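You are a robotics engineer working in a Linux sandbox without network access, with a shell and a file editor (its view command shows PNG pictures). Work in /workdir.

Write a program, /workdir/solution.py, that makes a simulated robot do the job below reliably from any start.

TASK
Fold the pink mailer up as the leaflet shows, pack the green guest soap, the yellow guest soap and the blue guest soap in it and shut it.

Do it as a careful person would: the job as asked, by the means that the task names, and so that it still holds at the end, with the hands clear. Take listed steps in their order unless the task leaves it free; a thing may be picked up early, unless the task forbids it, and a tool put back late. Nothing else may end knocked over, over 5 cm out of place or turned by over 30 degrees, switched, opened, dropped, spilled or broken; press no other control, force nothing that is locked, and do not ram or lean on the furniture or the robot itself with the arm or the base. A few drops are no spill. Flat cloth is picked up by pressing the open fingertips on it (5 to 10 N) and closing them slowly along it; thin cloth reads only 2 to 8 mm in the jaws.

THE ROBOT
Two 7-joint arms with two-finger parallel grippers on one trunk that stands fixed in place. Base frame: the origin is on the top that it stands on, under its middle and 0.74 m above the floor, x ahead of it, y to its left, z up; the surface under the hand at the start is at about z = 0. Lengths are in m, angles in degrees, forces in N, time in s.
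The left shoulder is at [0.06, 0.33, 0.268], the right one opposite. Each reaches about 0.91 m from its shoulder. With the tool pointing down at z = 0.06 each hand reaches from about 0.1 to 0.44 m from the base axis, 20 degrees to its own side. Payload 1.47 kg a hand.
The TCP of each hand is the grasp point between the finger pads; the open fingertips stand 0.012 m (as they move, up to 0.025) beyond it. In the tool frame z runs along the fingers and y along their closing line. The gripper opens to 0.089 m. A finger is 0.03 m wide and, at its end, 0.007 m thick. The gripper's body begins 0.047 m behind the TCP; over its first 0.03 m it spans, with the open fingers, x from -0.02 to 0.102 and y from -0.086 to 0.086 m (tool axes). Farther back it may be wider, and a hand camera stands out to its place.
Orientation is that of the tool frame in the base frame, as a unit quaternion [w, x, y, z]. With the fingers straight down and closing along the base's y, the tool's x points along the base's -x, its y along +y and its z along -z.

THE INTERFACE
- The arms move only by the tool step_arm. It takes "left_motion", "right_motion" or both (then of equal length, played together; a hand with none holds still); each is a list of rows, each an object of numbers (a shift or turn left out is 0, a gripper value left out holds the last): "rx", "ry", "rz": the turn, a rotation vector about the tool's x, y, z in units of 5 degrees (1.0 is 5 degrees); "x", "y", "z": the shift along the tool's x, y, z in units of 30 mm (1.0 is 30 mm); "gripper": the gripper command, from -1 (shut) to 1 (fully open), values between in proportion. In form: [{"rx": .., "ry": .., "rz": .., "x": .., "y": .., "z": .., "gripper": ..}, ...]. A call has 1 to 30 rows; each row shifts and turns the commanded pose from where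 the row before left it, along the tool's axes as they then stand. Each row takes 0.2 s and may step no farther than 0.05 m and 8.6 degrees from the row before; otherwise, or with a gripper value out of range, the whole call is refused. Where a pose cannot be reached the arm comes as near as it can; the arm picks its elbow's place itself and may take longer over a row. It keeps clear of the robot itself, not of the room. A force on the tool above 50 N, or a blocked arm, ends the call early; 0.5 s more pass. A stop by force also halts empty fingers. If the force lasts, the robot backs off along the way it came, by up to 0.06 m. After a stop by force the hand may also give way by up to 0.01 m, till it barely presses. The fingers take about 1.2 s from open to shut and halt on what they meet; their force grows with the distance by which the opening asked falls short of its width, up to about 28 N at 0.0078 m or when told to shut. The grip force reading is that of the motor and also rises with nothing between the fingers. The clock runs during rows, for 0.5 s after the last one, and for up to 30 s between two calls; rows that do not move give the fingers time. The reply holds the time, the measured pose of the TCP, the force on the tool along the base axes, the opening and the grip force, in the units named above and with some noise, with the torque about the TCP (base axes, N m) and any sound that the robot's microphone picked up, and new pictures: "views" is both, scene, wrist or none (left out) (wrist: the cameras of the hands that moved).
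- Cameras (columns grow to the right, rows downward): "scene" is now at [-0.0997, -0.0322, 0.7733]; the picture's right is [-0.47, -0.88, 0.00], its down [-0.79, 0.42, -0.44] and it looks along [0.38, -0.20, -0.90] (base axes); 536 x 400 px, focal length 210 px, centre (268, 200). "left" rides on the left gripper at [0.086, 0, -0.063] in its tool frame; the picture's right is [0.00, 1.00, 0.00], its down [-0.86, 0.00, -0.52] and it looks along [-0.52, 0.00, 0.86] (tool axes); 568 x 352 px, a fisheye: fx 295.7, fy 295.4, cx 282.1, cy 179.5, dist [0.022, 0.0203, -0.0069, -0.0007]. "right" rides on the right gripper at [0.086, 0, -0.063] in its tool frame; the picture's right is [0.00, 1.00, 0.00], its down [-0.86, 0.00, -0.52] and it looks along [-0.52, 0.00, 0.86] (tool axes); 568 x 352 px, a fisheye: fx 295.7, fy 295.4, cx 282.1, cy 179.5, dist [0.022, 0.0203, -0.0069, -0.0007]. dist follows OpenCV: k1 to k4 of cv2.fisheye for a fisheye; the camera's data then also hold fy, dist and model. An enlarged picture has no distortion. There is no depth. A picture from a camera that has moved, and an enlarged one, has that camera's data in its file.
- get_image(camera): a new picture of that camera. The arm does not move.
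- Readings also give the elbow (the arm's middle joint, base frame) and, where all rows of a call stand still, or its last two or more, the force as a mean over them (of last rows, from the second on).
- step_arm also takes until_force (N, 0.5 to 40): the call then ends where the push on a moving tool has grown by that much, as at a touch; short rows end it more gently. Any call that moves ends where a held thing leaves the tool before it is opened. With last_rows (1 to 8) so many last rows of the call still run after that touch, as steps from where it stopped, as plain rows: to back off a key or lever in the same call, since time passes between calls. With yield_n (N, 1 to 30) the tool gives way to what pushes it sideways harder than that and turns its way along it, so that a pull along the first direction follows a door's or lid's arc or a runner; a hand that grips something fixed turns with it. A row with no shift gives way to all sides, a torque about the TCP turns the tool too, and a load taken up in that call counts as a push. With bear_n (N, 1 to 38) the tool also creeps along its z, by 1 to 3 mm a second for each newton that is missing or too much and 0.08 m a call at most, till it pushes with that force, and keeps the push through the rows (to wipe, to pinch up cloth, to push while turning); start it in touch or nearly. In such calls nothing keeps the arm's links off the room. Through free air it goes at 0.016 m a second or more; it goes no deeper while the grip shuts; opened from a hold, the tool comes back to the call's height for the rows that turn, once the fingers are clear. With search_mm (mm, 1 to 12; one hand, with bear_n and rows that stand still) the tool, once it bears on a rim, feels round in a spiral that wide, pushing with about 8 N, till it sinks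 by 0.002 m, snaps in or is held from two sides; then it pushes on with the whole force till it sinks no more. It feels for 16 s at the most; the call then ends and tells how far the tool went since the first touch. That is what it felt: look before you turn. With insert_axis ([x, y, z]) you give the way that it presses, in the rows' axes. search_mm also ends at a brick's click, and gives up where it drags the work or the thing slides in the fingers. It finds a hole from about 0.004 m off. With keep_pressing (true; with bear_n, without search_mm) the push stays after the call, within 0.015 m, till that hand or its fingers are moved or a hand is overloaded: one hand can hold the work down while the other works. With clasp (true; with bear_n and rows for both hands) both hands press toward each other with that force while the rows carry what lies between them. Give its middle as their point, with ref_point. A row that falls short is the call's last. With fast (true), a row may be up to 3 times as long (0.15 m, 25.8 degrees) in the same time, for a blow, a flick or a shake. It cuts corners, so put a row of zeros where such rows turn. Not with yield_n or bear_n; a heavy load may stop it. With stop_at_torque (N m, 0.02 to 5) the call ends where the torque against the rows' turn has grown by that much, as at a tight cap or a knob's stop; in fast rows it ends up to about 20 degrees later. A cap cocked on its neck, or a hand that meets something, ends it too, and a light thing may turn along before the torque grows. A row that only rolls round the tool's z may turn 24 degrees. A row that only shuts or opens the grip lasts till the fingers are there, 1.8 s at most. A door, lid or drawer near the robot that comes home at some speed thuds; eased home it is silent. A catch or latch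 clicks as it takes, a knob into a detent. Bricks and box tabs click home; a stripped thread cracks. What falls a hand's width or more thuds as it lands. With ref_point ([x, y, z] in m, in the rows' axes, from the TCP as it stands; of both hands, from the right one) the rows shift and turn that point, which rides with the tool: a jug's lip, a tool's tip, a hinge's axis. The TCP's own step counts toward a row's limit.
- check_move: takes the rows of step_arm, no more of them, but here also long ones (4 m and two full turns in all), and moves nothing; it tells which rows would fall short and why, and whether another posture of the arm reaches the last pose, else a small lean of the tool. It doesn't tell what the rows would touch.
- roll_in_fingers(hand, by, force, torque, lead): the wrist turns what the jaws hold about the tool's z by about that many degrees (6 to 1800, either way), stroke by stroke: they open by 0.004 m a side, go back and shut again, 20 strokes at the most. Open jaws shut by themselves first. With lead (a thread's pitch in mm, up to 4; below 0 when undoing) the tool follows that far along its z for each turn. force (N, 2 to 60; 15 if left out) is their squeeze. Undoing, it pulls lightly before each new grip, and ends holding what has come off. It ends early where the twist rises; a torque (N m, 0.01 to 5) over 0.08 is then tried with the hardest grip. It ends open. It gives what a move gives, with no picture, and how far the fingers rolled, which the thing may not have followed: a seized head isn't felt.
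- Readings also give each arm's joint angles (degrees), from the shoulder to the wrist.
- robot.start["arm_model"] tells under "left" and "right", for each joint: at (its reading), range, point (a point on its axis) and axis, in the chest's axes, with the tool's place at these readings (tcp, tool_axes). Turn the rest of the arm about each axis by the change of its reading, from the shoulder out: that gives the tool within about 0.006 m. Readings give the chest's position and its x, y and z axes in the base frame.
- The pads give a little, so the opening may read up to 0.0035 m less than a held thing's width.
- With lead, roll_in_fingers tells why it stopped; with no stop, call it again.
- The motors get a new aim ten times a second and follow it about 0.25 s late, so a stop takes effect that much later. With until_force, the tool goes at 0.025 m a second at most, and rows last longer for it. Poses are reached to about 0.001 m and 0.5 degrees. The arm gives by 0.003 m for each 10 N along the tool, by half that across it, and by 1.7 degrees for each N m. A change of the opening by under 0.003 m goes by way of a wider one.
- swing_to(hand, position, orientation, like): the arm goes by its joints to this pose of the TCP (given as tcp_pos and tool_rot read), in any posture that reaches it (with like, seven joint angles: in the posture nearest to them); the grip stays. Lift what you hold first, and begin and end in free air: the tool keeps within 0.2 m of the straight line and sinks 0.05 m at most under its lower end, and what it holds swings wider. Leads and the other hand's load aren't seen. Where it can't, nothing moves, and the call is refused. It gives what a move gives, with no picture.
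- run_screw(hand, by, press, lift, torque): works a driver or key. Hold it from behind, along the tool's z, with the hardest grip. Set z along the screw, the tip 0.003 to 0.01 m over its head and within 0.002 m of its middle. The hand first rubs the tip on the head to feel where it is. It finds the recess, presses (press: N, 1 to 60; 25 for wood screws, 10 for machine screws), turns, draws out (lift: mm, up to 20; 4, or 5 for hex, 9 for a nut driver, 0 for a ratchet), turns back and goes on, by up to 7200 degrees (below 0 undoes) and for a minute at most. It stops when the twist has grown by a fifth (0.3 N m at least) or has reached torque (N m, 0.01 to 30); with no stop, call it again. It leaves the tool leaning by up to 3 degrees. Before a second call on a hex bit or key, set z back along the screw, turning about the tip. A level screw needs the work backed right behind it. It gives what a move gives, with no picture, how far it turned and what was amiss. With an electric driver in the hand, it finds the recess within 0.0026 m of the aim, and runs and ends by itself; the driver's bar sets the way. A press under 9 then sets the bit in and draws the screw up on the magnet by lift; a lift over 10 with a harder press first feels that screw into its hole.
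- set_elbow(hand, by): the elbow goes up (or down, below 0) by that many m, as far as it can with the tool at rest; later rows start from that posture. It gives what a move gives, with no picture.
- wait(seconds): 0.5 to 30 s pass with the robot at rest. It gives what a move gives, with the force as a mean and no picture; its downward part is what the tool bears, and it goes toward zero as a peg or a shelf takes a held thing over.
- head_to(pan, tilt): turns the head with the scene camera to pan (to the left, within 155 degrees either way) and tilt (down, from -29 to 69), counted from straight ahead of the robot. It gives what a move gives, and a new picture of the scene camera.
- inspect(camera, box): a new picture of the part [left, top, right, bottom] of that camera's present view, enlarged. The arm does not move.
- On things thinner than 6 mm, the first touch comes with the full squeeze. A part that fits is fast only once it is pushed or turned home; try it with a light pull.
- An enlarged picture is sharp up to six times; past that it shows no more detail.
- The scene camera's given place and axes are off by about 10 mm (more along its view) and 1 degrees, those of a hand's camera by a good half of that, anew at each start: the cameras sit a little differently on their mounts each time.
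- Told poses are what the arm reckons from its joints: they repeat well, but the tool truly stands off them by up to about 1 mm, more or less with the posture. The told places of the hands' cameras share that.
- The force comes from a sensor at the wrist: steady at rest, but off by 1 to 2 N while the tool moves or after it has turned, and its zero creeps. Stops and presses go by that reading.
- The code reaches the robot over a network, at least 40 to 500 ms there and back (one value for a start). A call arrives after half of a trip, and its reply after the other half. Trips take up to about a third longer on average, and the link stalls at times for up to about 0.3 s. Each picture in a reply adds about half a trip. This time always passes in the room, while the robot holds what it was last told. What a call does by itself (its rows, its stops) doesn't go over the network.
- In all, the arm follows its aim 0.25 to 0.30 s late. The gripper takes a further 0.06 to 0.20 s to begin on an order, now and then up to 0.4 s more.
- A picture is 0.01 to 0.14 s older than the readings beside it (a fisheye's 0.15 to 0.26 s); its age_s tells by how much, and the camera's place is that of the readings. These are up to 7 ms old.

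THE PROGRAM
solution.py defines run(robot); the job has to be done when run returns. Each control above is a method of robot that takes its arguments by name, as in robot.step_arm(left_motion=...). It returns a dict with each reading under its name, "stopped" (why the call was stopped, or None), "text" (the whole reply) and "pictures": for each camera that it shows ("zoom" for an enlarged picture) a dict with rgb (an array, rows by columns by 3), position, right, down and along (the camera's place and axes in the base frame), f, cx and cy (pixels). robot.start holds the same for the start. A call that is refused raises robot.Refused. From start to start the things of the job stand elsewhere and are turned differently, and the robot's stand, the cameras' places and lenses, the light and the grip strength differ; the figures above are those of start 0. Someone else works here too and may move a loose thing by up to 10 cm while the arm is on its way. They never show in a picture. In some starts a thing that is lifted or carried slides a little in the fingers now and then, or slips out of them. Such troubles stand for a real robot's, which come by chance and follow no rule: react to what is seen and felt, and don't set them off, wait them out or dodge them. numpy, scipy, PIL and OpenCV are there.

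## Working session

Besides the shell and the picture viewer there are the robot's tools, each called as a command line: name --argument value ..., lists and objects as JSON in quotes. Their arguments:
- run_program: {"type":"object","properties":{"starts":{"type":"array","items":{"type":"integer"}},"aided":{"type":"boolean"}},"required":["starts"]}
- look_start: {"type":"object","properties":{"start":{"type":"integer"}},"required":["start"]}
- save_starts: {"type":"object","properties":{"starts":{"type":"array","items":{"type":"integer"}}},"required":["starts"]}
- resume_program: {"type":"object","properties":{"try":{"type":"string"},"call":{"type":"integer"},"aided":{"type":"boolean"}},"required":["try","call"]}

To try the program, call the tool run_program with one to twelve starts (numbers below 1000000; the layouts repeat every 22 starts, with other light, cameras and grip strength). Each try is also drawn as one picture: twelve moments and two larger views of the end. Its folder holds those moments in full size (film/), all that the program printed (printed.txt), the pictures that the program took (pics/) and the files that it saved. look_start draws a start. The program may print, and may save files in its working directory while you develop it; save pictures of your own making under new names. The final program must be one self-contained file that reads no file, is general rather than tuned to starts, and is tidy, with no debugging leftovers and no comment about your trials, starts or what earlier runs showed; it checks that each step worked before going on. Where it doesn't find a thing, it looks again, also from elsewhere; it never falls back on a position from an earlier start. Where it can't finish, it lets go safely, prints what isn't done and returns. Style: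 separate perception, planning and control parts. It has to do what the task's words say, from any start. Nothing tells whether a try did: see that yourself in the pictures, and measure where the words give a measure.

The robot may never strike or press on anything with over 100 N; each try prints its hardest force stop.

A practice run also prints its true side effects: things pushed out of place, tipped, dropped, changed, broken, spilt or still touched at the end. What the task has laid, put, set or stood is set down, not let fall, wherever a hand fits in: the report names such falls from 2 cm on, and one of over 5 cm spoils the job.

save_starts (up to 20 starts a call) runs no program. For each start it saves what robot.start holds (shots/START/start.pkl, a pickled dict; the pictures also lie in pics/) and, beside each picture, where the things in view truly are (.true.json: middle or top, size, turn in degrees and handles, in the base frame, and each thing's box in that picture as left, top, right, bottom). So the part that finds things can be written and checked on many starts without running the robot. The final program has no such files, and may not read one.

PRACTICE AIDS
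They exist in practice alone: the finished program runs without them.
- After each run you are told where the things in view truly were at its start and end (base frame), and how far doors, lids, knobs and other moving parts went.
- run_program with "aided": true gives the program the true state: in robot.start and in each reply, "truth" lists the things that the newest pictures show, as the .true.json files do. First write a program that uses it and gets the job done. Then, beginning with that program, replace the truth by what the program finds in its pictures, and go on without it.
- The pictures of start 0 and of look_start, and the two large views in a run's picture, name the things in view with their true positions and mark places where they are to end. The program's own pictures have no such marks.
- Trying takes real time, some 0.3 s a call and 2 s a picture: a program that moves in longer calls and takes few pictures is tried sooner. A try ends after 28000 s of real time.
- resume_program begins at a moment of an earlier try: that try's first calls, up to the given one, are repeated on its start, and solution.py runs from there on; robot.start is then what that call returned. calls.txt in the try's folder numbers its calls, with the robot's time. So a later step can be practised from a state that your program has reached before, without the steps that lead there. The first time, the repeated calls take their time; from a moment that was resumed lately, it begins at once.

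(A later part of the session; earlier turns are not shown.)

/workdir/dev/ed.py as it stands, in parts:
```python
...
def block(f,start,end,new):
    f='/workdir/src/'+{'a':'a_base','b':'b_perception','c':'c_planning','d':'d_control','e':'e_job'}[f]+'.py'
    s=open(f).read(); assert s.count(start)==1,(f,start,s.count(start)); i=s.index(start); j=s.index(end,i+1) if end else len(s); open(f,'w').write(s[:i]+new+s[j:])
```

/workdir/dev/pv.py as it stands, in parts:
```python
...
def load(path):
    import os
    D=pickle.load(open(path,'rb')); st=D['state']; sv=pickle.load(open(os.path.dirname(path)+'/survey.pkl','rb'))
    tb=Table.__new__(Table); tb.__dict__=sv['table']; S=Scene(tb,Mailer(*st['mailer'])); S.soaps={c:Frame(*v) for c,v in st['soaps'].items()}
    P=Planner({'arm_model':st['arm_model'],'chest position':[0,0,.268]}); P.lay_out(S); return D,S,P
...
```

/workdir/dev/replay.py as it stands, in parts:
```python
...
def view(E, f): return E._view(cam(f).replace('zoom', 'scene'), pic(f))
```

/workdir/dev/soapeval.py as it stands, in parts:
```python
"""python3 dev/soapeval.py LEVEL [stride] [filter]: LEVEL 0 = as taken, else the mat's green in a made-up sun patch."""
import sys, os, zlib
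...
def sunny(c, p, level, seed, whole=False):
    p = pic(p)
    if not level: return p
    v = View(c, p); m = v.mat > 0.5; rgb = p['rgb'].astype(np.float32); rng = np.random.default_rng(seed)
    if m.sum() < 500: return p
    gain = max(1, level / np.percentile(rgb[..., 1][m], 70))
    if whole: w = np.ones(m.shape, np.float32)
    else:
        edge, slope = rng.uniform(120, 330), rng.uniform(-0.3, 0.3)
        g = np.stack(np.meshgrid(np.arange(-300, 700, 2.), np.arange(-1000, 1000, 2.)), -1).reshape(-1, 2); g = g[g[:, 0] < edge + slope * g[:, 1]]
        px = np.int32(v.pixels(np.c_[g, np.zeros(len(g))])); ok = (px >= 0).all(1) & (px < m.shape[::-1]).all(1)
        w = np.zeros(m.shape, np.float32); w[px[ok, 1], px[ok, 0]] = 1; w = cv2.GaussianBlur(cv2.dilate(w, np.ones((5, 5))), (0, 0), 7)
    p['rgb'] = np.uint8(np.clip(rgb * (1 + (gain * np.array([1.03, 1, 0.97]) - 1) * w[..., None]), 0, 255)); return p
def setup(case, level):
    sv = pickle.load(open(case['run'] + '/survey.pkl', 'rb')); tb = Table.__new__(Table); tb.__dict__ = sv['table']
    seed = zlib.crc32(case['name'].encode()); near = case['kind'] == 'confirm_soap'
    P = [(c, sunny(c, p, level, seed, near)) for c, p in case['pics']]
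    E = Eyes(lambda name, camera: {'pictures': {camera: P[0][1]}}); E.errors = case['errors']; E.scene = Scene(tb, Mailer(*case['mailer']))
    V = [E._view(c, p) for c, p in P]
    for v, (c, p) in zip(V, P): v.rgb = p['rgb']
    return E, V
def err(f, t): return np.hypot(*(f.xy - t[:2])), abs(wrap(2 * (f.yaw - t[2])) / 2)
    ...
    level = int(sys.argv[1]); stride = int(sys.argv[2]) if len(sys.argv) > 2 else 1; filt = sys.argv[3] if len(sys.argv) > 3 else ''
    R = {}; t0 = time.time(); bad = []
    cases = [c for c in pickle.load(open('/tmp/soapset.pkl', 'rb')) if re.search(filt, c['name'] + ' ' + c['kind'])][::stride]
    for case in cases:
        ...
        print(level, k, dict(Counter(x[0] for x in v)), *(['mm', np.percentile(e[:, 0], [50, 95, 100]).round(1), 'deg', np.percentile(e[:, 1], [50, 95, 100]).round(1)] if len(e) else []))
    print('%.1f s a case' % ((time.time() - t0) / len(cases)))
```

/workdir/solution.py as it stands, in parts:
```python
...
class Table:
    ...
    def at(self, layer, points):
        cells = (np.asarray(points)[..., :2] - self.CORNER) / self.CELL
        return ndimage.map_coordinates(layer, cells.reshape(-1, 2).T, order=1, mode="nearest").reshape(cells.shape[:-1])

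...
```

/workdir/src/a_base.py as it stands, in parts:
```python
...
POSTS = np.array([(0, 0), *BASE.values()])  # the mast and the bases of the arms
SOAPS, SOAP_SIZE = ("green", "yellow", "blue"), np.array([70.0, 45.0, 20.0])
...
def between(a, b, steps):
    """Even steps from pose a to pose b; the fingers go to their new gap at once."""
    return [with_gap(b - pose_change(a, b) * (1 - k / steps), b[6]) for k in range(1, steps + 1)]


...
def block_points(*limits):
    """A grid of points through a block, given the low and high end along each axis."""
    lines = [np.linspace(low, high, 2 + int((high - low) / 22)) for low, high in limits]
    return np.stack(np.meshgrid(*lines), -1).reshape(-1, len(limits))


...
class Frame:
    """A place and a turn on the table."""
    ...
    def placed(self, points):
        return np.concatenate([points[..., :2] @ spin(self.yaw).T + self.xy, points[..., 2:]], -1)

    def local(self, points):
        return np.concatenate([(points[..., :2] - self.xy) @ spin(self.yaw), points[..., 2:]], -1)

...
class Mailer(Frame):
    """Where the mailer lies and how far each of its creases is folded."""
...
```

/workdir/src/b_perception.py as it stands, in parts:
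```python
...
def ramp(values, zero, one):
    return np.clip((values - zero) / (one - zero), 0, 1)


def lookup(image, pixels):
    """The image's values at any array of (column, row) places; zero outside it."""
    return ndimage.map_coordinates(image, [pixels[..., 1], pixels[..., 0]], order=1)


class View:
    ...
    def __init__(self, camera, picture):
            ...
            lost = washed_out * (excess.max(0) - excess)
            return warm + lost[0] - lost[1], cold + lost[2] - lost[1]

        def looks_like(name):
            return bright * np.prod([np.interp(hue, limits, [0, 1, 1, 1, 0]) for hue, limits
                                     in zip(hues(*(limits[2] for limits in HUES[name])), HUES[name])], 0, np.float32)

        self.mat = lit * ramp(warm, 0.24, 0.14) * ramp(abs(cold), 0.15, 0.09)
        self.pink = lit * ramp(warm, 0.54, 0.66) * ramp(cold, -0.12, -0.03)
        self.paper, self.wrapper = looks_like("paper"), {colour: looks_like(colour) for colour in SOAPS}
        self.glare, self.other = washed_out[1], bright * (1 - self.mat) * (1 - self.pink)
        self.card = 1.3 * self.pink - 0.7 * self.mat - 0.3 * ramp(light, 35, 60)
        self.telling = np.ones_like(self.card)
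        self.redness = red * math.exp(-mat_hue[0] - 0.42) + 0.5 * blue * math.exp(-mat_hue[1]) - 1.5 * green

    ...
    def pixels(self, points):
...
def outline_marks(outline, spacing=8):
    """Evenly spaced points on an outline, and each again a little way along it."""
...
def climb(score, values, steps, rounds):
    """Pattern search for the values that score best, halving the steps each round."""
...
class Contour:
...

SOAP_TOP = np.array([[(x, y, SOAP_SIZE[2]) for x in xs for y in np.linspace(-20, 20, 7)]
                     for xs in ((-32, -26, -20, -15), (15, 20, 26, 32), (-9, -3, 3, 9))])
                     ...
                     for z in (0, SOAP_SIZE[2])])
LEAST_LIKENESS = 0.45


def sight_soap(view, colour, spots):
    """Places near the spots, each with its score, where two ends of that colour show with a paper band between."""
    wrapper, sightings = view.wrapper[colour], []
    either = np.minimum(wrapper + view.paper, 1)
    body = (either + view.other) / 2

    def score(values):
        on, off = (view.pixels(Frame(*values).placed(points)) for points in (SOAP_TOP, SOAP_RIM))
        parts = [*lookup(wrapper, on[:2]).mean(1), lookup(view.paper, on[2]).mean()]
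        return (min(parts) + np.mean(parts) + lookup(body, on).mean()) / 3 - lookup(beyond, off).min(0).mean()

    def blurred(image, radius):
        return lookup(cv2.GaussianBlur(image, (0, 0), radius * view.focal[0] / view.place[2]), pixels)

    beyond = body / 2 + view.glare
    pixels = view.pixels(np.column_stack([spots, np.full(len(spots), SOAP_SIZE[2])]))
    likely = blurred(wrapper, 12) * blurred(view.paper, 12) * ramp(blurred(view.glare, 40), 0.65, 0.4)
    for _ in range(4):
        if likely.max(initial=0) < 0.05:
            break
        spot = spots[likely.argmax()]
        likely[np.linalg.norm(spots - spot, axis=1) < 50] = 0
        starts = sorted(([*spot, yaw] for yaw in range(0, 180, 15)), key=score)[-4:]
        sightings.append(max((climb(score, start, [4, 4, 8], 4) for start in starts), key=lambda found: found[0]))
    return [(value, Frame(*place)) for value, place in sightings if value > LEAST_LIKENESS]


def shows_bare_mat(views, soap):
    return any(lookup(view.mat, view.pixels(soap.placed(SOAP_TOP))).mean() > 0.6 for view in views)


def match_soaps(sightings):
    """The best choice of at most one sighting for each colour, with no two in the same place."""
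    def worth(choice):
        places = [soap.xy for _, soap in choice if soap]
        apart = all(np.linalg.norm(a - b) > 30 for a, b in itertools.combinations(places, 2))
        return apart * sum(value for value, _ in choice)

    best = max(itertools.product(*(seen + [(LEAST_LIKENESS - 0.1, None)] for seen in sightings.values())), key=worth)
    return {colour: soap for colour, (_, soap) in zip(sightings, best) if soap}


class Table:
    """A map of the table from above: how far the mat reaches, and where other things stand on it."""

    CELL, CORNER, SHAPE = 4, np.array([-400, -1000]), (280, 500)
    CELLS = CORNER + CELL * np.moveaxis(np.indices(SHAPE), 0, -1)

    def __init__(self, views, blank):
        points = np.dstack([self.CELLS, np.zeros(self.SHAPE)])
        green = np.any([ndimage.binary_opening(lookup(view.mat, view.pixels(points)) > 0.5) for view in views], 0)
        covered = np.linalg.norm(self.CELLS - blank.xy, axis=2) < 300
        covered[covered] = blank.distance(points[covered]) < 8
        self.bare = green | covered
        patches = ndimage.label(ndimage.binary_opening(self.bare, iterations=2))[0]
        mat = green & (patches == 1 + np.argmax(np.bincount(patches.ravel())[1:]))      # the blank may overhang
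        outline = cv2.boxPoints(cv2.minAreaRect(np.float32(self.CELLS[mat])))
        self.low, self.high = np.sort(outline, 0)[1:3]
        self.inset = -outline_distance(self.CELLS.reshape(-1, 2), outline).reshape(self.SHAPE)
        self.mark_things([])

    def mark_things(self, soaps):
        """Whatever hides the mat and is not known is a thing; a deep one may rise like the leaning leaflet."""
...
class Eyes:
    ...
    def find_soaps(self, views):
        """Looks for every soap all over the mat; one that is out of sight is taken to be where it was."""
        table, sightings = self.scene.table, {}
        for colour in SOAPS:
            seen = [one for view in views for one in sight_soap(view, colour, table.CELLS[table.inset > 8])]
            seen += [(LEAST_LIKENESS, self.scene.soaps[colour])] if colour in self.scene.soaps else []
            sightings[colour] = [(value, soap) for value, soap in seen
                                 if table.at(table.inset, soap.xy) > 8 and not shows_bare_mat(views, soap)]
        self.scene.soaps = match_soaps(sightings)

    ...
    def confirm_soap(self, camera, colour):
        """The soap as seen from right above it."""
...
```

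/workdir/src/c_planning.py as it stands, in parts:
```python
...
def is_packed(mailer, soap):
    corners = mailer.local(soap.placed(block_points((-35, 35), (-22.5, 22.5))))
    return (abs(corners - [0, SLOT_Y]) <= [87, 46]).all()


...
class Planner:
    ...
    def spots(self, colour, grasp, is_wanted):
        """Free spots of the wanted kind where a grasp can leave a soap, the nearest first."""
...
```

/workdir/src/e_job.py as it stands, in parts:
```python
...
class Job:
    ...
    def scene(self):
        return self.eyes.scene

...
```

```bash
cd /workdir && python3 - <<'EOF'
import sys; sys.path.insert(0,'dev'); from ed import *
sub('b','self.pink = lit * ramp(warm, 0.54, 0.66) *','self.pink = lit * ramp(warm + 0.2 * washed_out[0] * ramp(green, 232, 212), 0.54, 0.66) *')
sub('b','''        return (min(parts) + np.mean(parts) + lookup(body, on).mean()) / 3 - lookup(beyond, off).min(0).mean()
''','''        spill = lookup(body, off).min(0).mean() * (0.5 + lookup(view.glare, on[:2]).mean())
        return (min(parts) + np.mean(parts) + lookup(body, on).mean()) / 3 - spill
''')
sub('b','''    beyond = body / 2 + view.glare
''','')
sub('b','''* ramp(blurred(view.glare, 40), 0.65, 0.4)
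''','''
    likely *= 1 - ramp(blurred(view.glare, 12), 0, 0.2) * ramp(blurred(view.other, 40), 0.4, 0.6)
''')
sub('b','''blurred(view.paper, 12) 
''','''blurred(view.paper, 12)
''')
sub('b','''        table, sightings = self.scene.table, {}
        for colour in SOAPS:
            seen = [one for view in views for one in sight_soap(view, colour, table.CELLS[table.inset > 8])]
            seen += [(LEAST_LIKENESS, self.scene.soaps[colour])] if colour in self.scene.soaps else []
            sightings[colour] = [(value, soap) for value, soap in seen
                                 if table.at(table.inset, soap.xy) > 8 and not shows_bare_mat(views, soap)]
''','''        table, sightings = self.scene.table, {}
        for colour in SOAPS:
            seen = [one for view in views for one in sight_soap(view, colour, table.CELLS[table.open > 8])]
            seen += [(LEAST_LIKENESS, self.scene.soaps[colour])] if colour in self.scene.soaps else []
            sightings[colour] = [(value, soap) for value, soap in seen
                                 if table.at(table.open, soap.xy) > 8 and not shows_bare_mat(views, soap)]
''')
sub('b','''        self.mark_things([])
''','''        self.open = np.minimum(self.inset, np.linalg.norm(self.CELLS[:, :, None] - POSTS, axis=3).min(2) - 60)
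        self.mark_things([])
''')
s=open('dev/soapeval.py').read()
s=s.replace("tb.__dict__ = sv['table']\n","tb.__dict__ = sv['table']; tb.open = np.minimum(tb.inset, np.linalg.norm(tb.CELLS[:, :, None] - POSTS, axis=3).min(2) - 60)\n")
open('dev/soapeval.py','w').write(s)
EOF
export OMP_NUM_THREADS=1;  (N=12 python3 dev/soapeval.py 0 1 > /tmp/o1 2>&1 &  N=24 python3 dev/soapeval.py 190 2 > /tmp/o2 2>&1; wait); cat /tmp/o1 /tmp/o2
```

```text
097_start20 0619 conf y rough [307, 375, 10]->[304, 374, 7]
097_start21 0030 look y rough [125, 482, 91]->[132, 468, 88]
097_start21 0052 look y rough [125, 482, 91]->[130, 465, 96]
097_start21 0542 look y rough [125, 482, 91]->[130, 464, 89]
097_start5 0762 conf b rough [237, 345, 5]->[242, 344, 5]
098_start11 0036 conf g rough [267, 63, -88]->[268, 68, -87]
098_start11 0062 conf y rough [94, 178, 68]->[99, 174, 68]
098_start7 0530 look y rough [176, -514, -63]->[187, -508, 121]
113_start1046 0030 look y rough [130, 664, 79]->[131, 642, 95]
0 survey {'ok': 96} mm [1.1 3.2 3.8] deg [1. 2. 3.]
0 look {'ok': 571, 'rough': 5} mm [ 1.5  5.  22.5] deg [ 1.  3. 16.]
0 confirm_soap {'ok': 101, 'rough': 4} mm [1.5 3.4 6.4] deg [1. 3. 3.]
1.0 s a case
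097_start13 0075 conf g rough [13, 164, 32]->[20, 160, 62]
097_start13 0316 look g FALSE [231, 452, 35]->[4, -796, 36]
097_start19 0649 look b missed [225, 336, 30]->None
097_start3 0339 look y FALSE [239, 505, -135]->[177, 144, 8]
097_start5 0278 look y rough [227, -483, -163]->[230, -479, 41]
097_start5 0278 look b missed [237, 345, 5]->None
098_start1 survey surv y FALSE [17, 218, 141]->[29, -748, 43]
098_start1 0059 conf y rough [17, 218, 141]->[12, 214, 154]
098_start11 0029 look y rough [94, 178, 68]->[92, 170, 7]
098_start11 0055 look y rough [94, 178, 68]->[93, 171, 7]
098_start17 0077 look b missed [370, -271, -147]->None
098_start25 0091 look y FALSE [238, 505, -135]->[151, -14, 184]
098_start25 0557 look y missed [238, 505, -135]->None
098_start25 0717 conf g rough [234, -360, -10]->[240, -361, -10]
098_start7 0059 conf b rough [108, 156, -76]->[111, 143, -73]
098_start9 survey surv y rough [58, 537, -12]->[74, 535, -12]
098_start9 0277 look y FALSE [58, 537, -12]->[202, 266, 84]
113_start1002 0029 look y missed [130, 664, 79]->None
113_start1046 0030 look y missed [130, 664, 79]->None
113_start1052 0030 look g rough [159, 512, -73]->[166, 493, -5]
113_start1052 0030 look y missed [50, 492, -137]->None
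113_start1090 0030 look y missed [130, 664, 79]->None
190 survey {'ok': 34, 'FALSE': 1, 'rough': 1} mm [ 1.5  3.3 16.1] deg [1. 2. 2.]
190 confirm_soap {'ok': 53, 'rough': 4} mm [ 1.1  5.6 13.3] deg [ 1.  4. 30.]
190 look {'ok': 272, 'FALSE': 4, 'missed': 8, 'rough': 4} mm [ 1.4  4.3 20.4] deg [ 1.  3. 68.]
1.6 s a case
```

```bash
cd /workdir && cat > dev/soapshow.py <<'EOF'
"""python3 dev/soapshow.py LEVEL:name:colour ...  -> /tmp/a.png: crops round the true soap (cyan) and what was found (red)."""
import sys; A = sys.argv[1:]; __name__ = 'x'
exec(open('/workdir/dev/soapeval.py').read())
C = pickle.load(open('/tmp/soapset.pkl', 'rb')); tiles = []; RECT = np.array([(35, 22, 20.), (35, -22, 20), (-35, -22, 20), (-35, 22, 20)])
for a in A:
    level, name, col = a.split(':'); case = next(c for c in C if re.search(name, c['name'])); E, V = setup(case, int(level))
    col = next(c for c in SOAPS if c[0] == col); T = Frame(*case['truth'][col])
    if len(V) == 1:
        E.scene.soaps = {col: Frame(*(T.xy + [5, -5]), T.yaw + 5)}
        try: E.confirm_soap(case['args'][0], col)
        except Trouble: pass
    else: E.find_soaps(V)
    f = E.scene.soaps.get(col)
    size = lambda v: cv2.contourArea(np.float32(np.clip(v.pixels(T.placed(RECT)), 0, v.mat.shape[::-1])))
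    v = max(V, key=size); px = v.pixels(T.placed(RECT)); c = px.mean(0); h = np.ptp(px, axis=0).max() * 1.05; k = 90 / h
    M = np.array([[k, 0, 90 - k * c[0]], [0, k, 90 - k * c[1]]]); ims = []
    for im in (v.rgb, np.uint8(255 * np.dstack([v.wrapper[col], v.glare * .5, v.paper])), np.uint8(255 * np.dstack([v.pink, v.mat, v.other]))):
        im = cv2.warpAffine(im, M, (180, 180))
        for s, colr in ((T, (0, 255, 255)), (f, (255, 0, 0))):
            if s and not ims: cv2.polylines(im, [np.int32(v.pixels(s.placed(RECT)) * k + M[:, 2])], True, colr)
        ims.append(im)
    cv2.putText(ims[0], name[-12:], (2, 12), 0, 0.45, (255, 0, 255)); tiles.append(np.hstack(ims))
while len(tiles) % 3: tiles.append(tiles[0] * 0)
cv2.imwrite('/tmp/a.png', np.vstack([np.hstack(tiles[i:i + 3]) for i in range(0, len(tiles), 3)])[..., ::-1])
EOF
python3 dev/soapshow.py "0:start21 0030:y" "0:start1046 0030:y" "0:start11 0062:y" "190:start13 0075:g" "190:start13 0316:g" "190:start19 0649:b" "190:start3 0339:y" "190:start5 0278:b" "190:098_start1 survey:y" "190:098_start1 0059:y" "190:start11 0029:y" "190:start7 0059:b" "190:start9 survey:y" "190:start1002 0029:y" "190:start1052 0030:g"
```

```text
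(no output)
```

View /tmp/a.png

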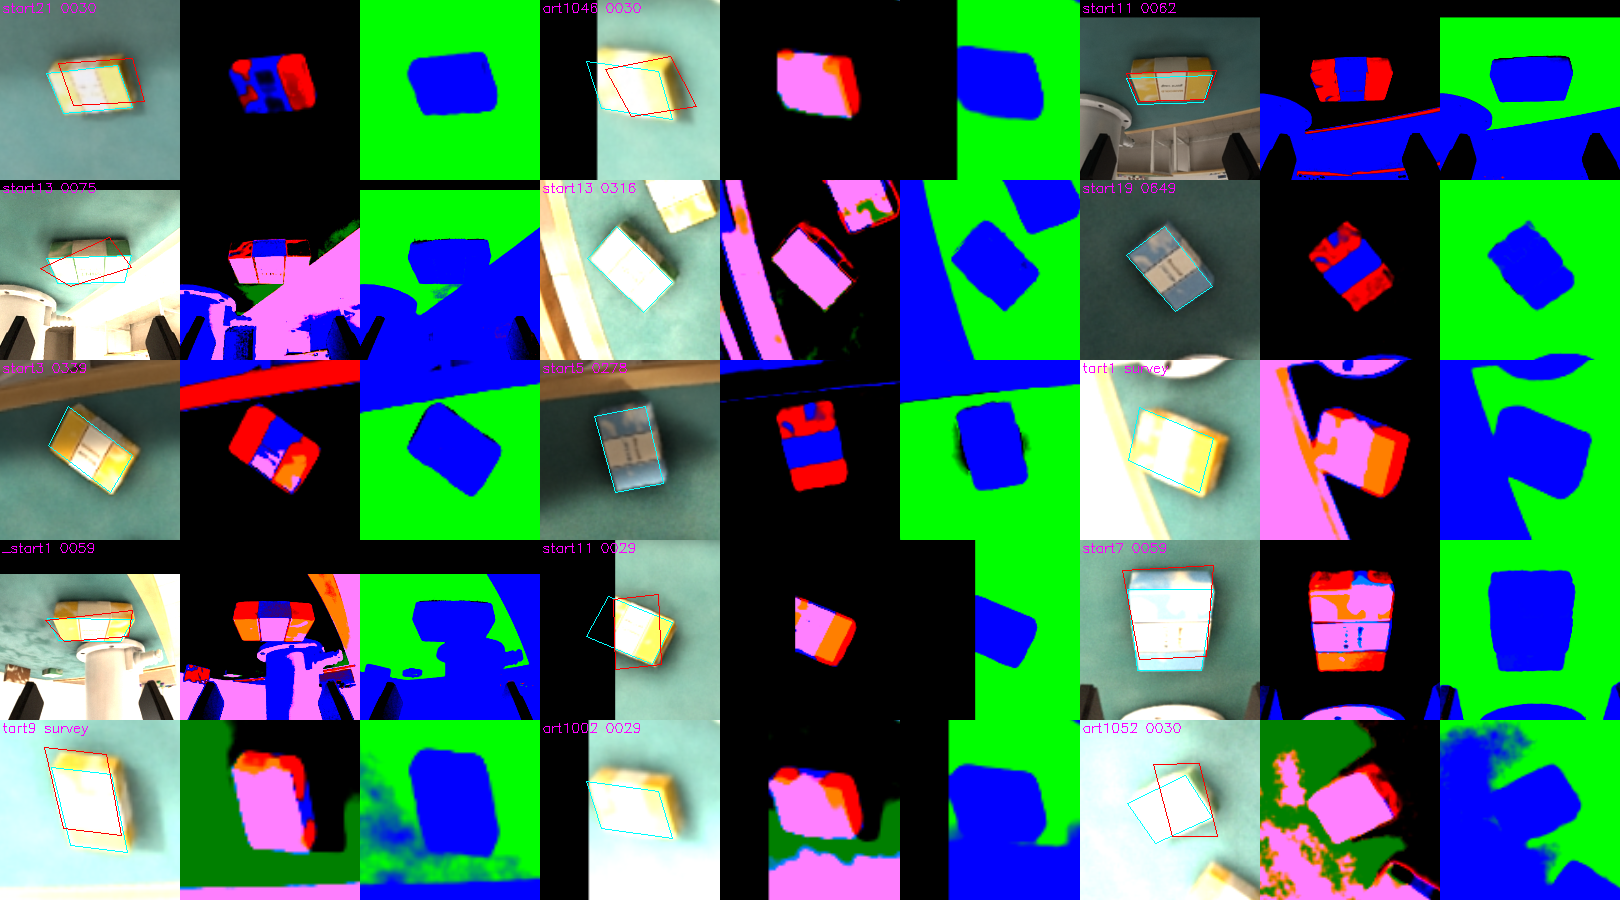

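```bash
cd /workdir && python3 - <<'EOF'
import sys; sys.path.insert(0,'dev'); from ed import *
block('b','SOAP_TOP = np.array','def shows_bare_mat','''LEAST_LIKENESS = 0.45
SOAP_CORNERS = [(1, 1), (1, -1), (-1, -1), (-1, 1)] * SOAP_SIZE[:2] / 2
SOAP_RIM = outline_marks(SOAP_CORNERS)[:, 0]
SOAP_TOP = np.array([[(x, y, SOAP_SIZE[2]) for x in xs for y in np.linspace(-20, 20, 7)]
                     for xs in ((-32, -26, -20, -15), (15, 20, 26, 32), (-9, -3, 3, 9))])


def soap_contour(view, soap):
    """The pixels just inside and just outside a soap's silhouette: its near faces end at the foot, the others on top."""
    outward = np.trunc(1.001 * SOAP_RIM / SOAP_CORNERS[0])
    heights = SOAP_SIZE[2] * (((soap.local(view.place[:2]) - SOAP_RIM) * outward).sum(1) < 0)
    return view.pixels(soap.placed(np.array([np.column_stack([SOAP_RIM + by * outward, heights]) for by in (-2.5, 2.5)])))


def sight_soap(view, colour, spots):
    """Places near the spots, each with its score, where two ends of that colour show with a paper band between."""
    wrapper, sightings = view.wrapper[colour], []
    body = (np.minimum(wrapper + view.paper, 1) + view.other) / 2
    pixels = view.pixels(np.column_stack([spots, np.full(len(spots), SOAP_SIZE[2])]))

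    def blurred(image, radius):
        return lookup(cv2.GaussianBlur(image, (0, 0), radius * view.focal[0] / view.place[2]), pixels)

    def score(values):
        soap = Frame(*values)
        top = view.pixels(soap.placed(SOAP_TOP))
        parts = [*lookup(wrapper, top[:2]).mean(1), lookup(view.paper, top[2]).mean()]
        inside, outside = lookup(body, soap_contour(view, soap)).mean(1)
        return (min(parts) + np.mean(parts) + 2 * inside) / 4 - outside * (0.5 + lookup(view.glare, top[:2]).mean())

    likely = blurred(wrapper, 12) * blurred(view.paper, 12)
    likely *= 1 - ramp(blurred(view.glare, 12), 0, 0.2) * ramp(blurred(view.other, 40), 0.4, 0.6)
    for _ in range(4):
        if likely.max() < 0.05:
            break
        spot = spots[likely.argmax()]
        likely[np.linalg.norm(spots - spot, axis=1) < 50] = 0
        starts = sorted(([*spot, yaw] for yaw in range(0, 180, 15)), key=score)[-4:]
        value, place = max((climb(score, start, [4, 4, 8], 4) for start in starts), key=lambda found: found[0])
        if value > LEAST_LIKENESS and lookup(np.ones_like(body), soap_contour(view, Frame(*place))).all():
            sightings.append((value, Frame(*place)))
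    return sightings


''')
s=open('dev/soapeval.py').read()
s=s.replace("gain = max(1, level / np.percentile(rgb[..., 1][m], 70))","gain = max(1, min(level / np.percentile(rgb[..., 1][m], 70), 235 / np.percentile(rgb[..., 1][m], 99), 2.2))")
open('dev/soapeval.py','w').write(s)
EOF
export OMP_NUM_THREADS=1;  (N=12 python3 dev/soapeval.py 0 1 > /tmp/o1 2>&1 &  N=24 python3 dev/soapeval.py 190 2 > /tmp/o2 2>&1; wait); cat /tmp/o1 /tmp/o2
```

```text
097_start13 0035 conf g rough [104, 143, 48]->[109, 138, 43]
097_start21 0636 conf g rough [231, 449, 35]->[238, 454, 33]
098_start12 0030 look y missed [130, 664, 79]->None
098_start12 0053 look y missed [130, 664, 79]->None
098_start12 0273 look y missed [130, 664, 79]->None
098_start12 0522 look y missed [130, 664, 79]->None
098_start2 0554 look y missed [424, 395, -170]->None
098_start2 0578 look y missed [424, 395, -170]->None
098_start2 0597 look y missed [424, 395, -170]->None
098_start2 0623 look y missed [424, 395, -170]->None
113_start1002 0029 look y missed [130, 664, 79]->None
113_start1046 0030 look y missed [130, 664, 79]->None
0 survey {'ok': 96} mm [1.1 2.9 3.8] deg [1.  1.2 2. ]
0 look {'ok': 565, 'missed': 11} mm [ 1.4  3.4 12.8] deg [1. 2. 6.]
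0 confirm_soap {'ok': 103, 'rough': 2} mm [1.1 3.3 8.9] deg [1. 2. 5.]
1.3 s a case
097_start13 0075 conf g missed [13, 164, 32]->None
097_start13 0316 look g missed [231, 452, 35]->None
097_start21 0298 look b missed [427, -266, 10]->None
097_start21 0610 conf y missed [125, 482, 91]->None
098_start1 survey surv y missed [17, 218, 141]->None
098_start1 0059 conf y missed [17, 218, 141]->None
098_start11 0029 look y missed [94, 178, 68]->None
098_start12 0030 look y missed [130, 664, 79]->None
098_start12 0053 look y missed [130, 664, 79]->None
098_start12 0522 look y missed [130, 664, 79]->None
098_start17 0572 look b missed [428, -298, -175]->None
098_start17 0620 conf g rough [293, 415, 20]->[311, 420, 19]
098_start2 0076 look y missed [424, 395, -170]->None
098_start2 0554 look y missed [424, 395, -170]->None
098_start2 0578 look y missed [424, 395, -170]->None
098_start25 0557 look y missed [238, 505, -135]->None
098_start7 0059 conf b rough [108, 156, -76]->[111, 158, -87]
113_start1000 0029 look y missed [96, 170, -83]->None
113_start1002 0029 look y missed [130, 664, 79]->None
113_start1046 0030 look y missed [130, 664, 79]->None
113_start1090 0030 look y missed [130, 664, 79]->None
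113_start62 0029 look y missed [50, 492, -137]->None
190 survey {'ok': 35, 'missed': 1} mm [1.1 2.9 2.9] deg [1.  1.3 2. ]
190 confirm_soap {'ok': 52, 'missed': 3, 'rough': 2} mm [ 1.3  3.4 18.7] deg [ 1.   2.3 11. ]
190 look {'ok': 272, 'missed': 16} mm [1.4 3.2 5.6] deg [1. 2. 6.]
1.8 s a case
```

```bash
cd /workdir && python3 dev/soapshow.py "0:start13 0035:g" "0:start21 0636:g" "0:start2 0554:y" "190:start13 0075:g" "190:start13 0316:g" "190:start21 0298:b" "190:start21 0610:y" "190:098_start1 survey:y" "190:098_start1 0059:y" "190:start17 0572:b" "190:start17 0620:g" "190:start25 0557:y" "190:start7 0059:b" "190:start62 0029:y" "190:start1000 0029:y"
```

```text
(no output)
```

View /tmp/a.png

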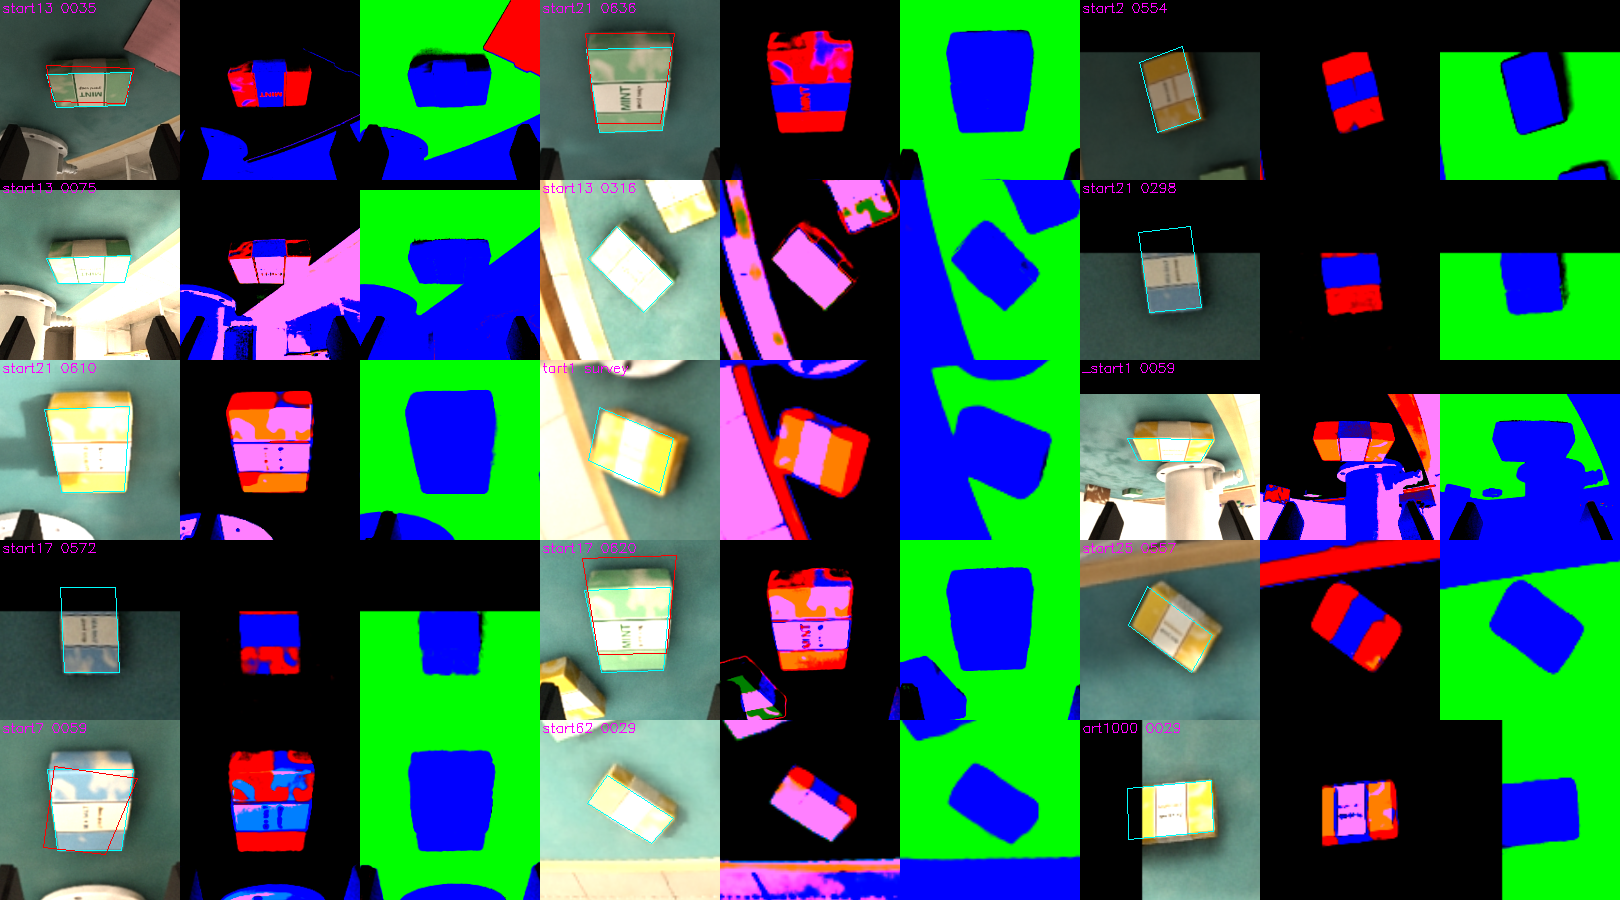

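```bash
cd /workdir && python3 - <<'EOF'
import sys; sys.path.insert(0,'dev'); from ed import *
sub('b','''    return view.pixels(soap.placed(np.array([np.column_stack([SOAP_RIM + by * outward, heights]) for by in (-2.5, 2.5)])))
''','''    rings = [[np.column_stack([SOAP_RIM + way * by * outward, heights]) for by in (1.5, 3.5, 8)] for way in (-1, 1)]
    return view.pixels(soap.placed(np.array(rings)))
''')
sub('b','soap_contour(view, soap)).mean(1)','soap_contour(view, soap)).mean((1, 2))')
sub('b','climb(score, start, [4, 4, 8], 4) for','climb(score, start, [8, 8, 12], 5) for')
sub('b','key=score)[-4:]\n        value','key=score)[-3:]\n        value')
sub('b','''        if value > LEAST_LIKENESS and lookup(np.ones_like(body), soap_contour(view, Frame(*place))).all():
            sightings.append((value, Frame(*place)))
''','''        if value > LEAST_LIKENESS:
            whole = lookup(np.ones_like(body), soap_contour(view, Frame(*place))[1, 1]).all()
            sightings.append((value if whole else LEAST_LIKENESS - 0.05, Frame(*place)))
''')
EOF
cat > /tmp/h.py <<'EOF'
import sys; A=sys.argv[1:]; __name__='x'
exec(open('/workdir/dev/soapeval.py').read())
C = pickle.load(open('/tmp/soapset.pkl', 'rb')); LEAST_LIKENESS=0.1
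for a in A:
    level, name, col = a.split(':'); case = next(c for c in C if re.search(name, c['name'])); E, V = setup(case, int(level))
    col = next(c for c in SOAPS if c[0] == col); T = Frame(*case['truth'][col]); tb=E.scene.table
    print(a, np.r_[T.xy,T.yaw].round(), 'mat', [round(float(lookup(v.mat,v.pixels(T.placed(SOAP_TOP))).mean()),2) for v in V])
    for v in V:
        S=sight_soap(v,col,tb.CELLS[tb.open>8] if len(V)>1 else T.xy+block_points((-11,11),(-11,11)))
        if S: print('    ',v.camera,[(round(float(s),2),np.r_[f.xy,f.yaw].round().astype(int).tolist()) for s,f in S])
EOF
python3 /tmp/h.py "0:start13 0035:g" "0:start21 0636:g" "190:start13 0075:g" "190:start13 0316:g" "190:start21 0610:y" "190:098_start1 survey:y" "190:098_start1 0059:y"  "190:start17 0620:g" "190:start25 0557:y" "190:start7 0059:b" "190:start62 0029:y"
```

```text
0:start13 0035:g [104. 143.  48.] mat [0.02]
     left [(0.86, [104, 142, 47])]
0:start21 0636:g [231. 449.  35.] mat [0.0]
     left [(0.95, [230, 448, 35])]
190:start13 0075:g [ 13. 164.  32.] mat [0.0]
     left [(0.47, [12, 161, 48])]
190:start13 0316:g [231. 452.  35.] mat [0.01, 0.0, 0.0]
     left [(0.37, [296, 393, 17]), (0.82, [232, 450, 35]), (0.05, [10, -792, 39]), (0.12, [68, -268, 110])]
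     right [(0.42, [224, -389, 136]), (0.17, [-40, -89, 45]), (0.12, [107, -298, 45]), (0.23, [278, 392, 138])]
     scene [(0.21, [240, 100, -1]), (0.05, [246, -374, 97]), (0.05, [233, -368, 133]), (0.05, [148, -316, 18])]
190:start21 0610:y [125. 482.  91.] mat [0.0]
     left [(0.96, [126, 481, 91])]
190:098_start1 survey:y [ 17. 218. 141.] mat [0.0, 0.0, 0.0, 0.0, 0.0, 0.0, 0.0, 0.0, 0.0]
     left [(0.12, [-20, 515, 56]), (0.05, [376, 269, 75]), (0.25, [-33, 402, 184]), (0.2, [-22, 98, 70])]
     right [(0.46, [250, -338, 54]), (0.23, [242, -240, 90]), (0.36, [-38, -522, 91])]
     left [(0.13, [26, -372, 70]), (0.3, [35, 214, 50]), (0.31, [44, -293, -21]), (0.05, [644, 181, 90])]
     right [(0.2, [68, 272, 26]), (0.05, [52, -276, 21]), (0.23, [612, 560, 79])]
     left [(0.05, [30, 404, 144]), (0.05, [30, 408, 105]), (0.05, [108, 315, 118]), (0.05, [252, -338, 48])]
     right [(0.45, [250, -337, 53]), (0.05, [417, -753, 128]), (0.05, [96, -319, 117]), (0.05, [6, -428, 49])]
     left [(0.3, [-48, 76, 96]), (0.27, [382, 291, 89]), (0.05, [402, 547, 159]), (0.13, [60, -264, 165])]
     right [(0.3, [252, -340, 48]), (0.05, [42, -750, 34]), (0.14, [-24, -64, 104])]
     scene [(0.13, [265, -344, 114]), (0.13, [60, -226, 2]), (0.05, [230, -484, 33])]
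190:098_start1 0059:y [ 17. 218. 141.] mat [0.08]
     left [(0.31, [17, 207, 44])]
190:start17 0620:g [293. 415.  20.] mat [0.0]
     left [(0.98, [294, 415, 20])]
190:start25 0557:y [ 238.  505. -135.] mat [0.0, 0.0, 0.0]
     left [(0.11, [126, 322, 89]), (0.37, [102, 496, 158]), (0.4, [-156, 67, 94]), (0.13, [112, -296, 142])]
     right [(0.8, [236, -358, 171]), (0.12, [116, 284, 50]), (0.11, [132, -329, 91]), (0.11, [-20, 323, -9])]
     scene [(0.05, [110, -272, 171])]
190:start7 0059:b [108. 156. -76.] mat [0.0]
     left [(0.87, [108, 156, 105])]
190:start62 0029:y [  50.  492. -137.] mat [0.0, 0.0, 0.0]
     left [(0.78, [160, 510, 107]), (0.74, [50, 492, 43]), (0.11, [130, 330, 91]), (0.05, [382, 546, 87])]
     right [(0.16, [-32, -304, 131]), (0.17, [105, 324, 63]), (0.21, [-24, -486, 104]), (0.18, [-28, -391, 26])]
     scene [(0.27, [28, 172, 99]), (0.05, [256, 392, 99]), (0.16, [192, 191, 118])]
```

```bash
cd /workdir && python3 - <<'EOF'
import sys; sys.path.insert(0,'dev'); from ed import *
block('b','    likely = blurred(wrapper, 12)','def shows_bare_mat','''    likely, starts = blurred(wrapper, 12) * blurred(view.paper, 12), []
    likely *= 1 - ramp(blurred(view.glare, 12), 0, 0.2) * ramp(blurred(view.other, 40), 0.35, 0.85)
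    while len(starts) < 80 and likely.max() > 0.05:
        spot = spots[likely.argmax()]
        likely[np.linalg.norm(spots - spot, axis=1) < 20] = 0
        starts += sorted(([*spot, yaw] for yaw in range(0, 180, 15)), key=score)[-2:]
    for start in sorted(starts, key=score)[-8:]:
        value, place = climb(score, start, [8, 8, 12], 5)
        if value > LEAST_LIKENESS:
            whole = lookup(np.ones_like(body), soap_contour(view, Frame(*place))[1, 1]).all()
            sightings.append((value if whole else LEAST_LIKENESS - 0.05, Frame(*place)))
    return best_by_place(sightings)


def best_by_place(sightings):
    """The sightings that have no better one near them, the best first."""
    ranked = sorted(sightings, key=lambda one: -one[0])
    return [(value, soap) for rank, (value, soap) in enumerate(ranked)
            if all(np.linalg.norm(soap.xy - better.xy) > 30 for _, better in ranked[:rank])]


''')
block('b','def match_soaps','class Table','''def match_soaps(sightings):
    """The best choice of at most one sighting for each colour, with no two in the same place."""
    def worth(choice):
        seen = [one for one in choice if one[1]]
        return sum(value for value, _ in choice) * (len(best_by_place(seen)) == len(seen))

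    options = [best_by_place(seen) + [(LEAST_LIKENESS - 0.1, None)] for seen in sightings.values()]
    return {colour: soap for colour, (_, soap) in zip(sightings, max(itertools.product(*options), key=worth)) if soap}


''')
s=open('dev/soapeval.py').read()
s=s.replace("    R = {}; t0","""    SC = {'true': [], 'box': [], 'false': []}; _ms = match_soaps
    def match_soaps(S):
        for c, seen in S.items():
            t = case['truth'][c]; own = [v for v, f in seen if err(f, t)[0] < 25]
            if own and max(own) > LEAST_LIKENESS: SC['box' if is_packed(Mailer(*case['mailer']), Frame(*t)) else 'true'].append((round(float(max(own)), 2), case['name'][4:], c[0]))
            SC['false'] += [(round(float(v), 2), case['name'][4:], c[0], f.xy.round().astype(int).tolist()) for v, f in best_by_place(seen) if min(err(f, u)[0] for u in case['truth'].values()) > 40]
        return _ms(S)
    R = {}; t0""").replace("    print('%.1f s a case'","    print('true', sorted(SC['true'])[:5], '\\nbox', sorted(SC['box'])[:5], '\\nfalse', len(SC['false']), sorted(SC['false'])[::-1][:8])\n    print('%.1f s a case'")
open('dev/soapeval.py','w').write(s)
EOF
export OMP_NUM_THREADS=1;  (N=12 timeout 570 python3 dev/soapeval.py 0 2 > /tmp/o1 2>&1 &  N=24 timeout 570 python3 dev/soapeval.py 190 3 > /tmp/o2 2>&1; wait); cat /tmp/o1 /tmp/o2
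```

```text
098_start25 0717 conf g rough [234, -360, -10]->[239, -361, -10]
0 survey {'ok': 36} mm [1.4 3.1 3.4] deg [0.5 1.3 1.5]
0 confirm_soap {'ok': 56, 'rough': 1} mm [1.1 2.7 5.1] deg [0.5 1.3 2. ]
0 look {'ok': 288} mm [1.4 3.3 9.2] deg [0.5 2.  4.2]
true [(0.62, 'start1016 0030', 'b'), (0.63, 'start12 0053', 'b'), (0.63, 'start36 0068', 'y'), (0.64, 'start36 0562', 'y'), (0.66, 'start4 0155', 'b')] 
box [(0.47, 'start5 0757', 'g'), (0.47, 'start5 0782', 'g'), (0.51, 'start5 0782', 'b'), (0.54, 'start36 0646', 'g'), (0.55, 'start36 0670', 'g')] 
false 8 [(0.51, 'start10 survey', 'y', [387, 222]), (0.48, 'start4 survey', 'y', [392, 578]), (0.47, 'start13 survey', 'y', [386, 222]), (0.46, 'start15 0115', 'y', [394, 244]), (0.46, 'start15 0073', 'y', [394, 244]), (0.46, 'start15 0048', 'y', [394, 244]), (0.45, 'start6 survey', 'y', [387, 578]), (0.4, 'start4 0029', 'y', [390, 537])]
1.3 s a case
097_start13 0075 conf g rough [13, 164, 32]->[12, 161, 48]
097_start3 0037 conf g rough [164, -280, -13]->[176, -282, -11]
097_start3 0119 look g missed [241, -361, -10]->None
097_start3 0746 look g missed [241, -361, -10]->None
097_start5 0712 look g missed [265, 108, -180]->None
098_start1 0030 look y missed [17, 218, 141]->None
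098_start25 0315 look y missed [238, 505, -135]->None
190 survey {'ok': 33} mm [1.1 2.5 2.7] deg [0.5 1.8 2.5]
190 look {'ok': 193, 'missed': 5} mm [1.5 3.2 5.7] deg [0.8 2.  6.5]
190 confirm_soap {'ok': 31, 'rough': 2} mm [ 1.   3.2 12.3] deg [ 0.5  1.4 16. ]
true [(0.57, 'start1000 0029', 'y'), (0.6, 'start4 0155', 'b'), (0.61, 'start36 0323', 'y'), (0.63, 'start10 0048', 'y'), (0.63, 'start1016 0030', 'b')] 
box [(0.48, 'start5 0801', 'g'), (0.5, 'start5 0757', 'g'), (0.54, 'start36 0646', 'g'), (0.58, 'start5 0801', 'b'), (0.6, 'start36 0732', 'g')] 
false 11 [(0.62, 'start17 0099', 'y', [154, 180]), (0.6, 'start17 0099', 'g', [154, 180]), (0.51, 'start10 survey', 'y', [386, 222]), (0.49, 'start17 0099', 'b', [155, 180]), (0.47, 'start15 survey', 'y', [386, 221]), (0.46, 'start21 0298', 'y', [248, 270]), (0.45, 'start19 survey', 'y', [-52, -515]), (0.4, 'start19 survey', 'y', [-149, -274])]
2.4 s a case
```

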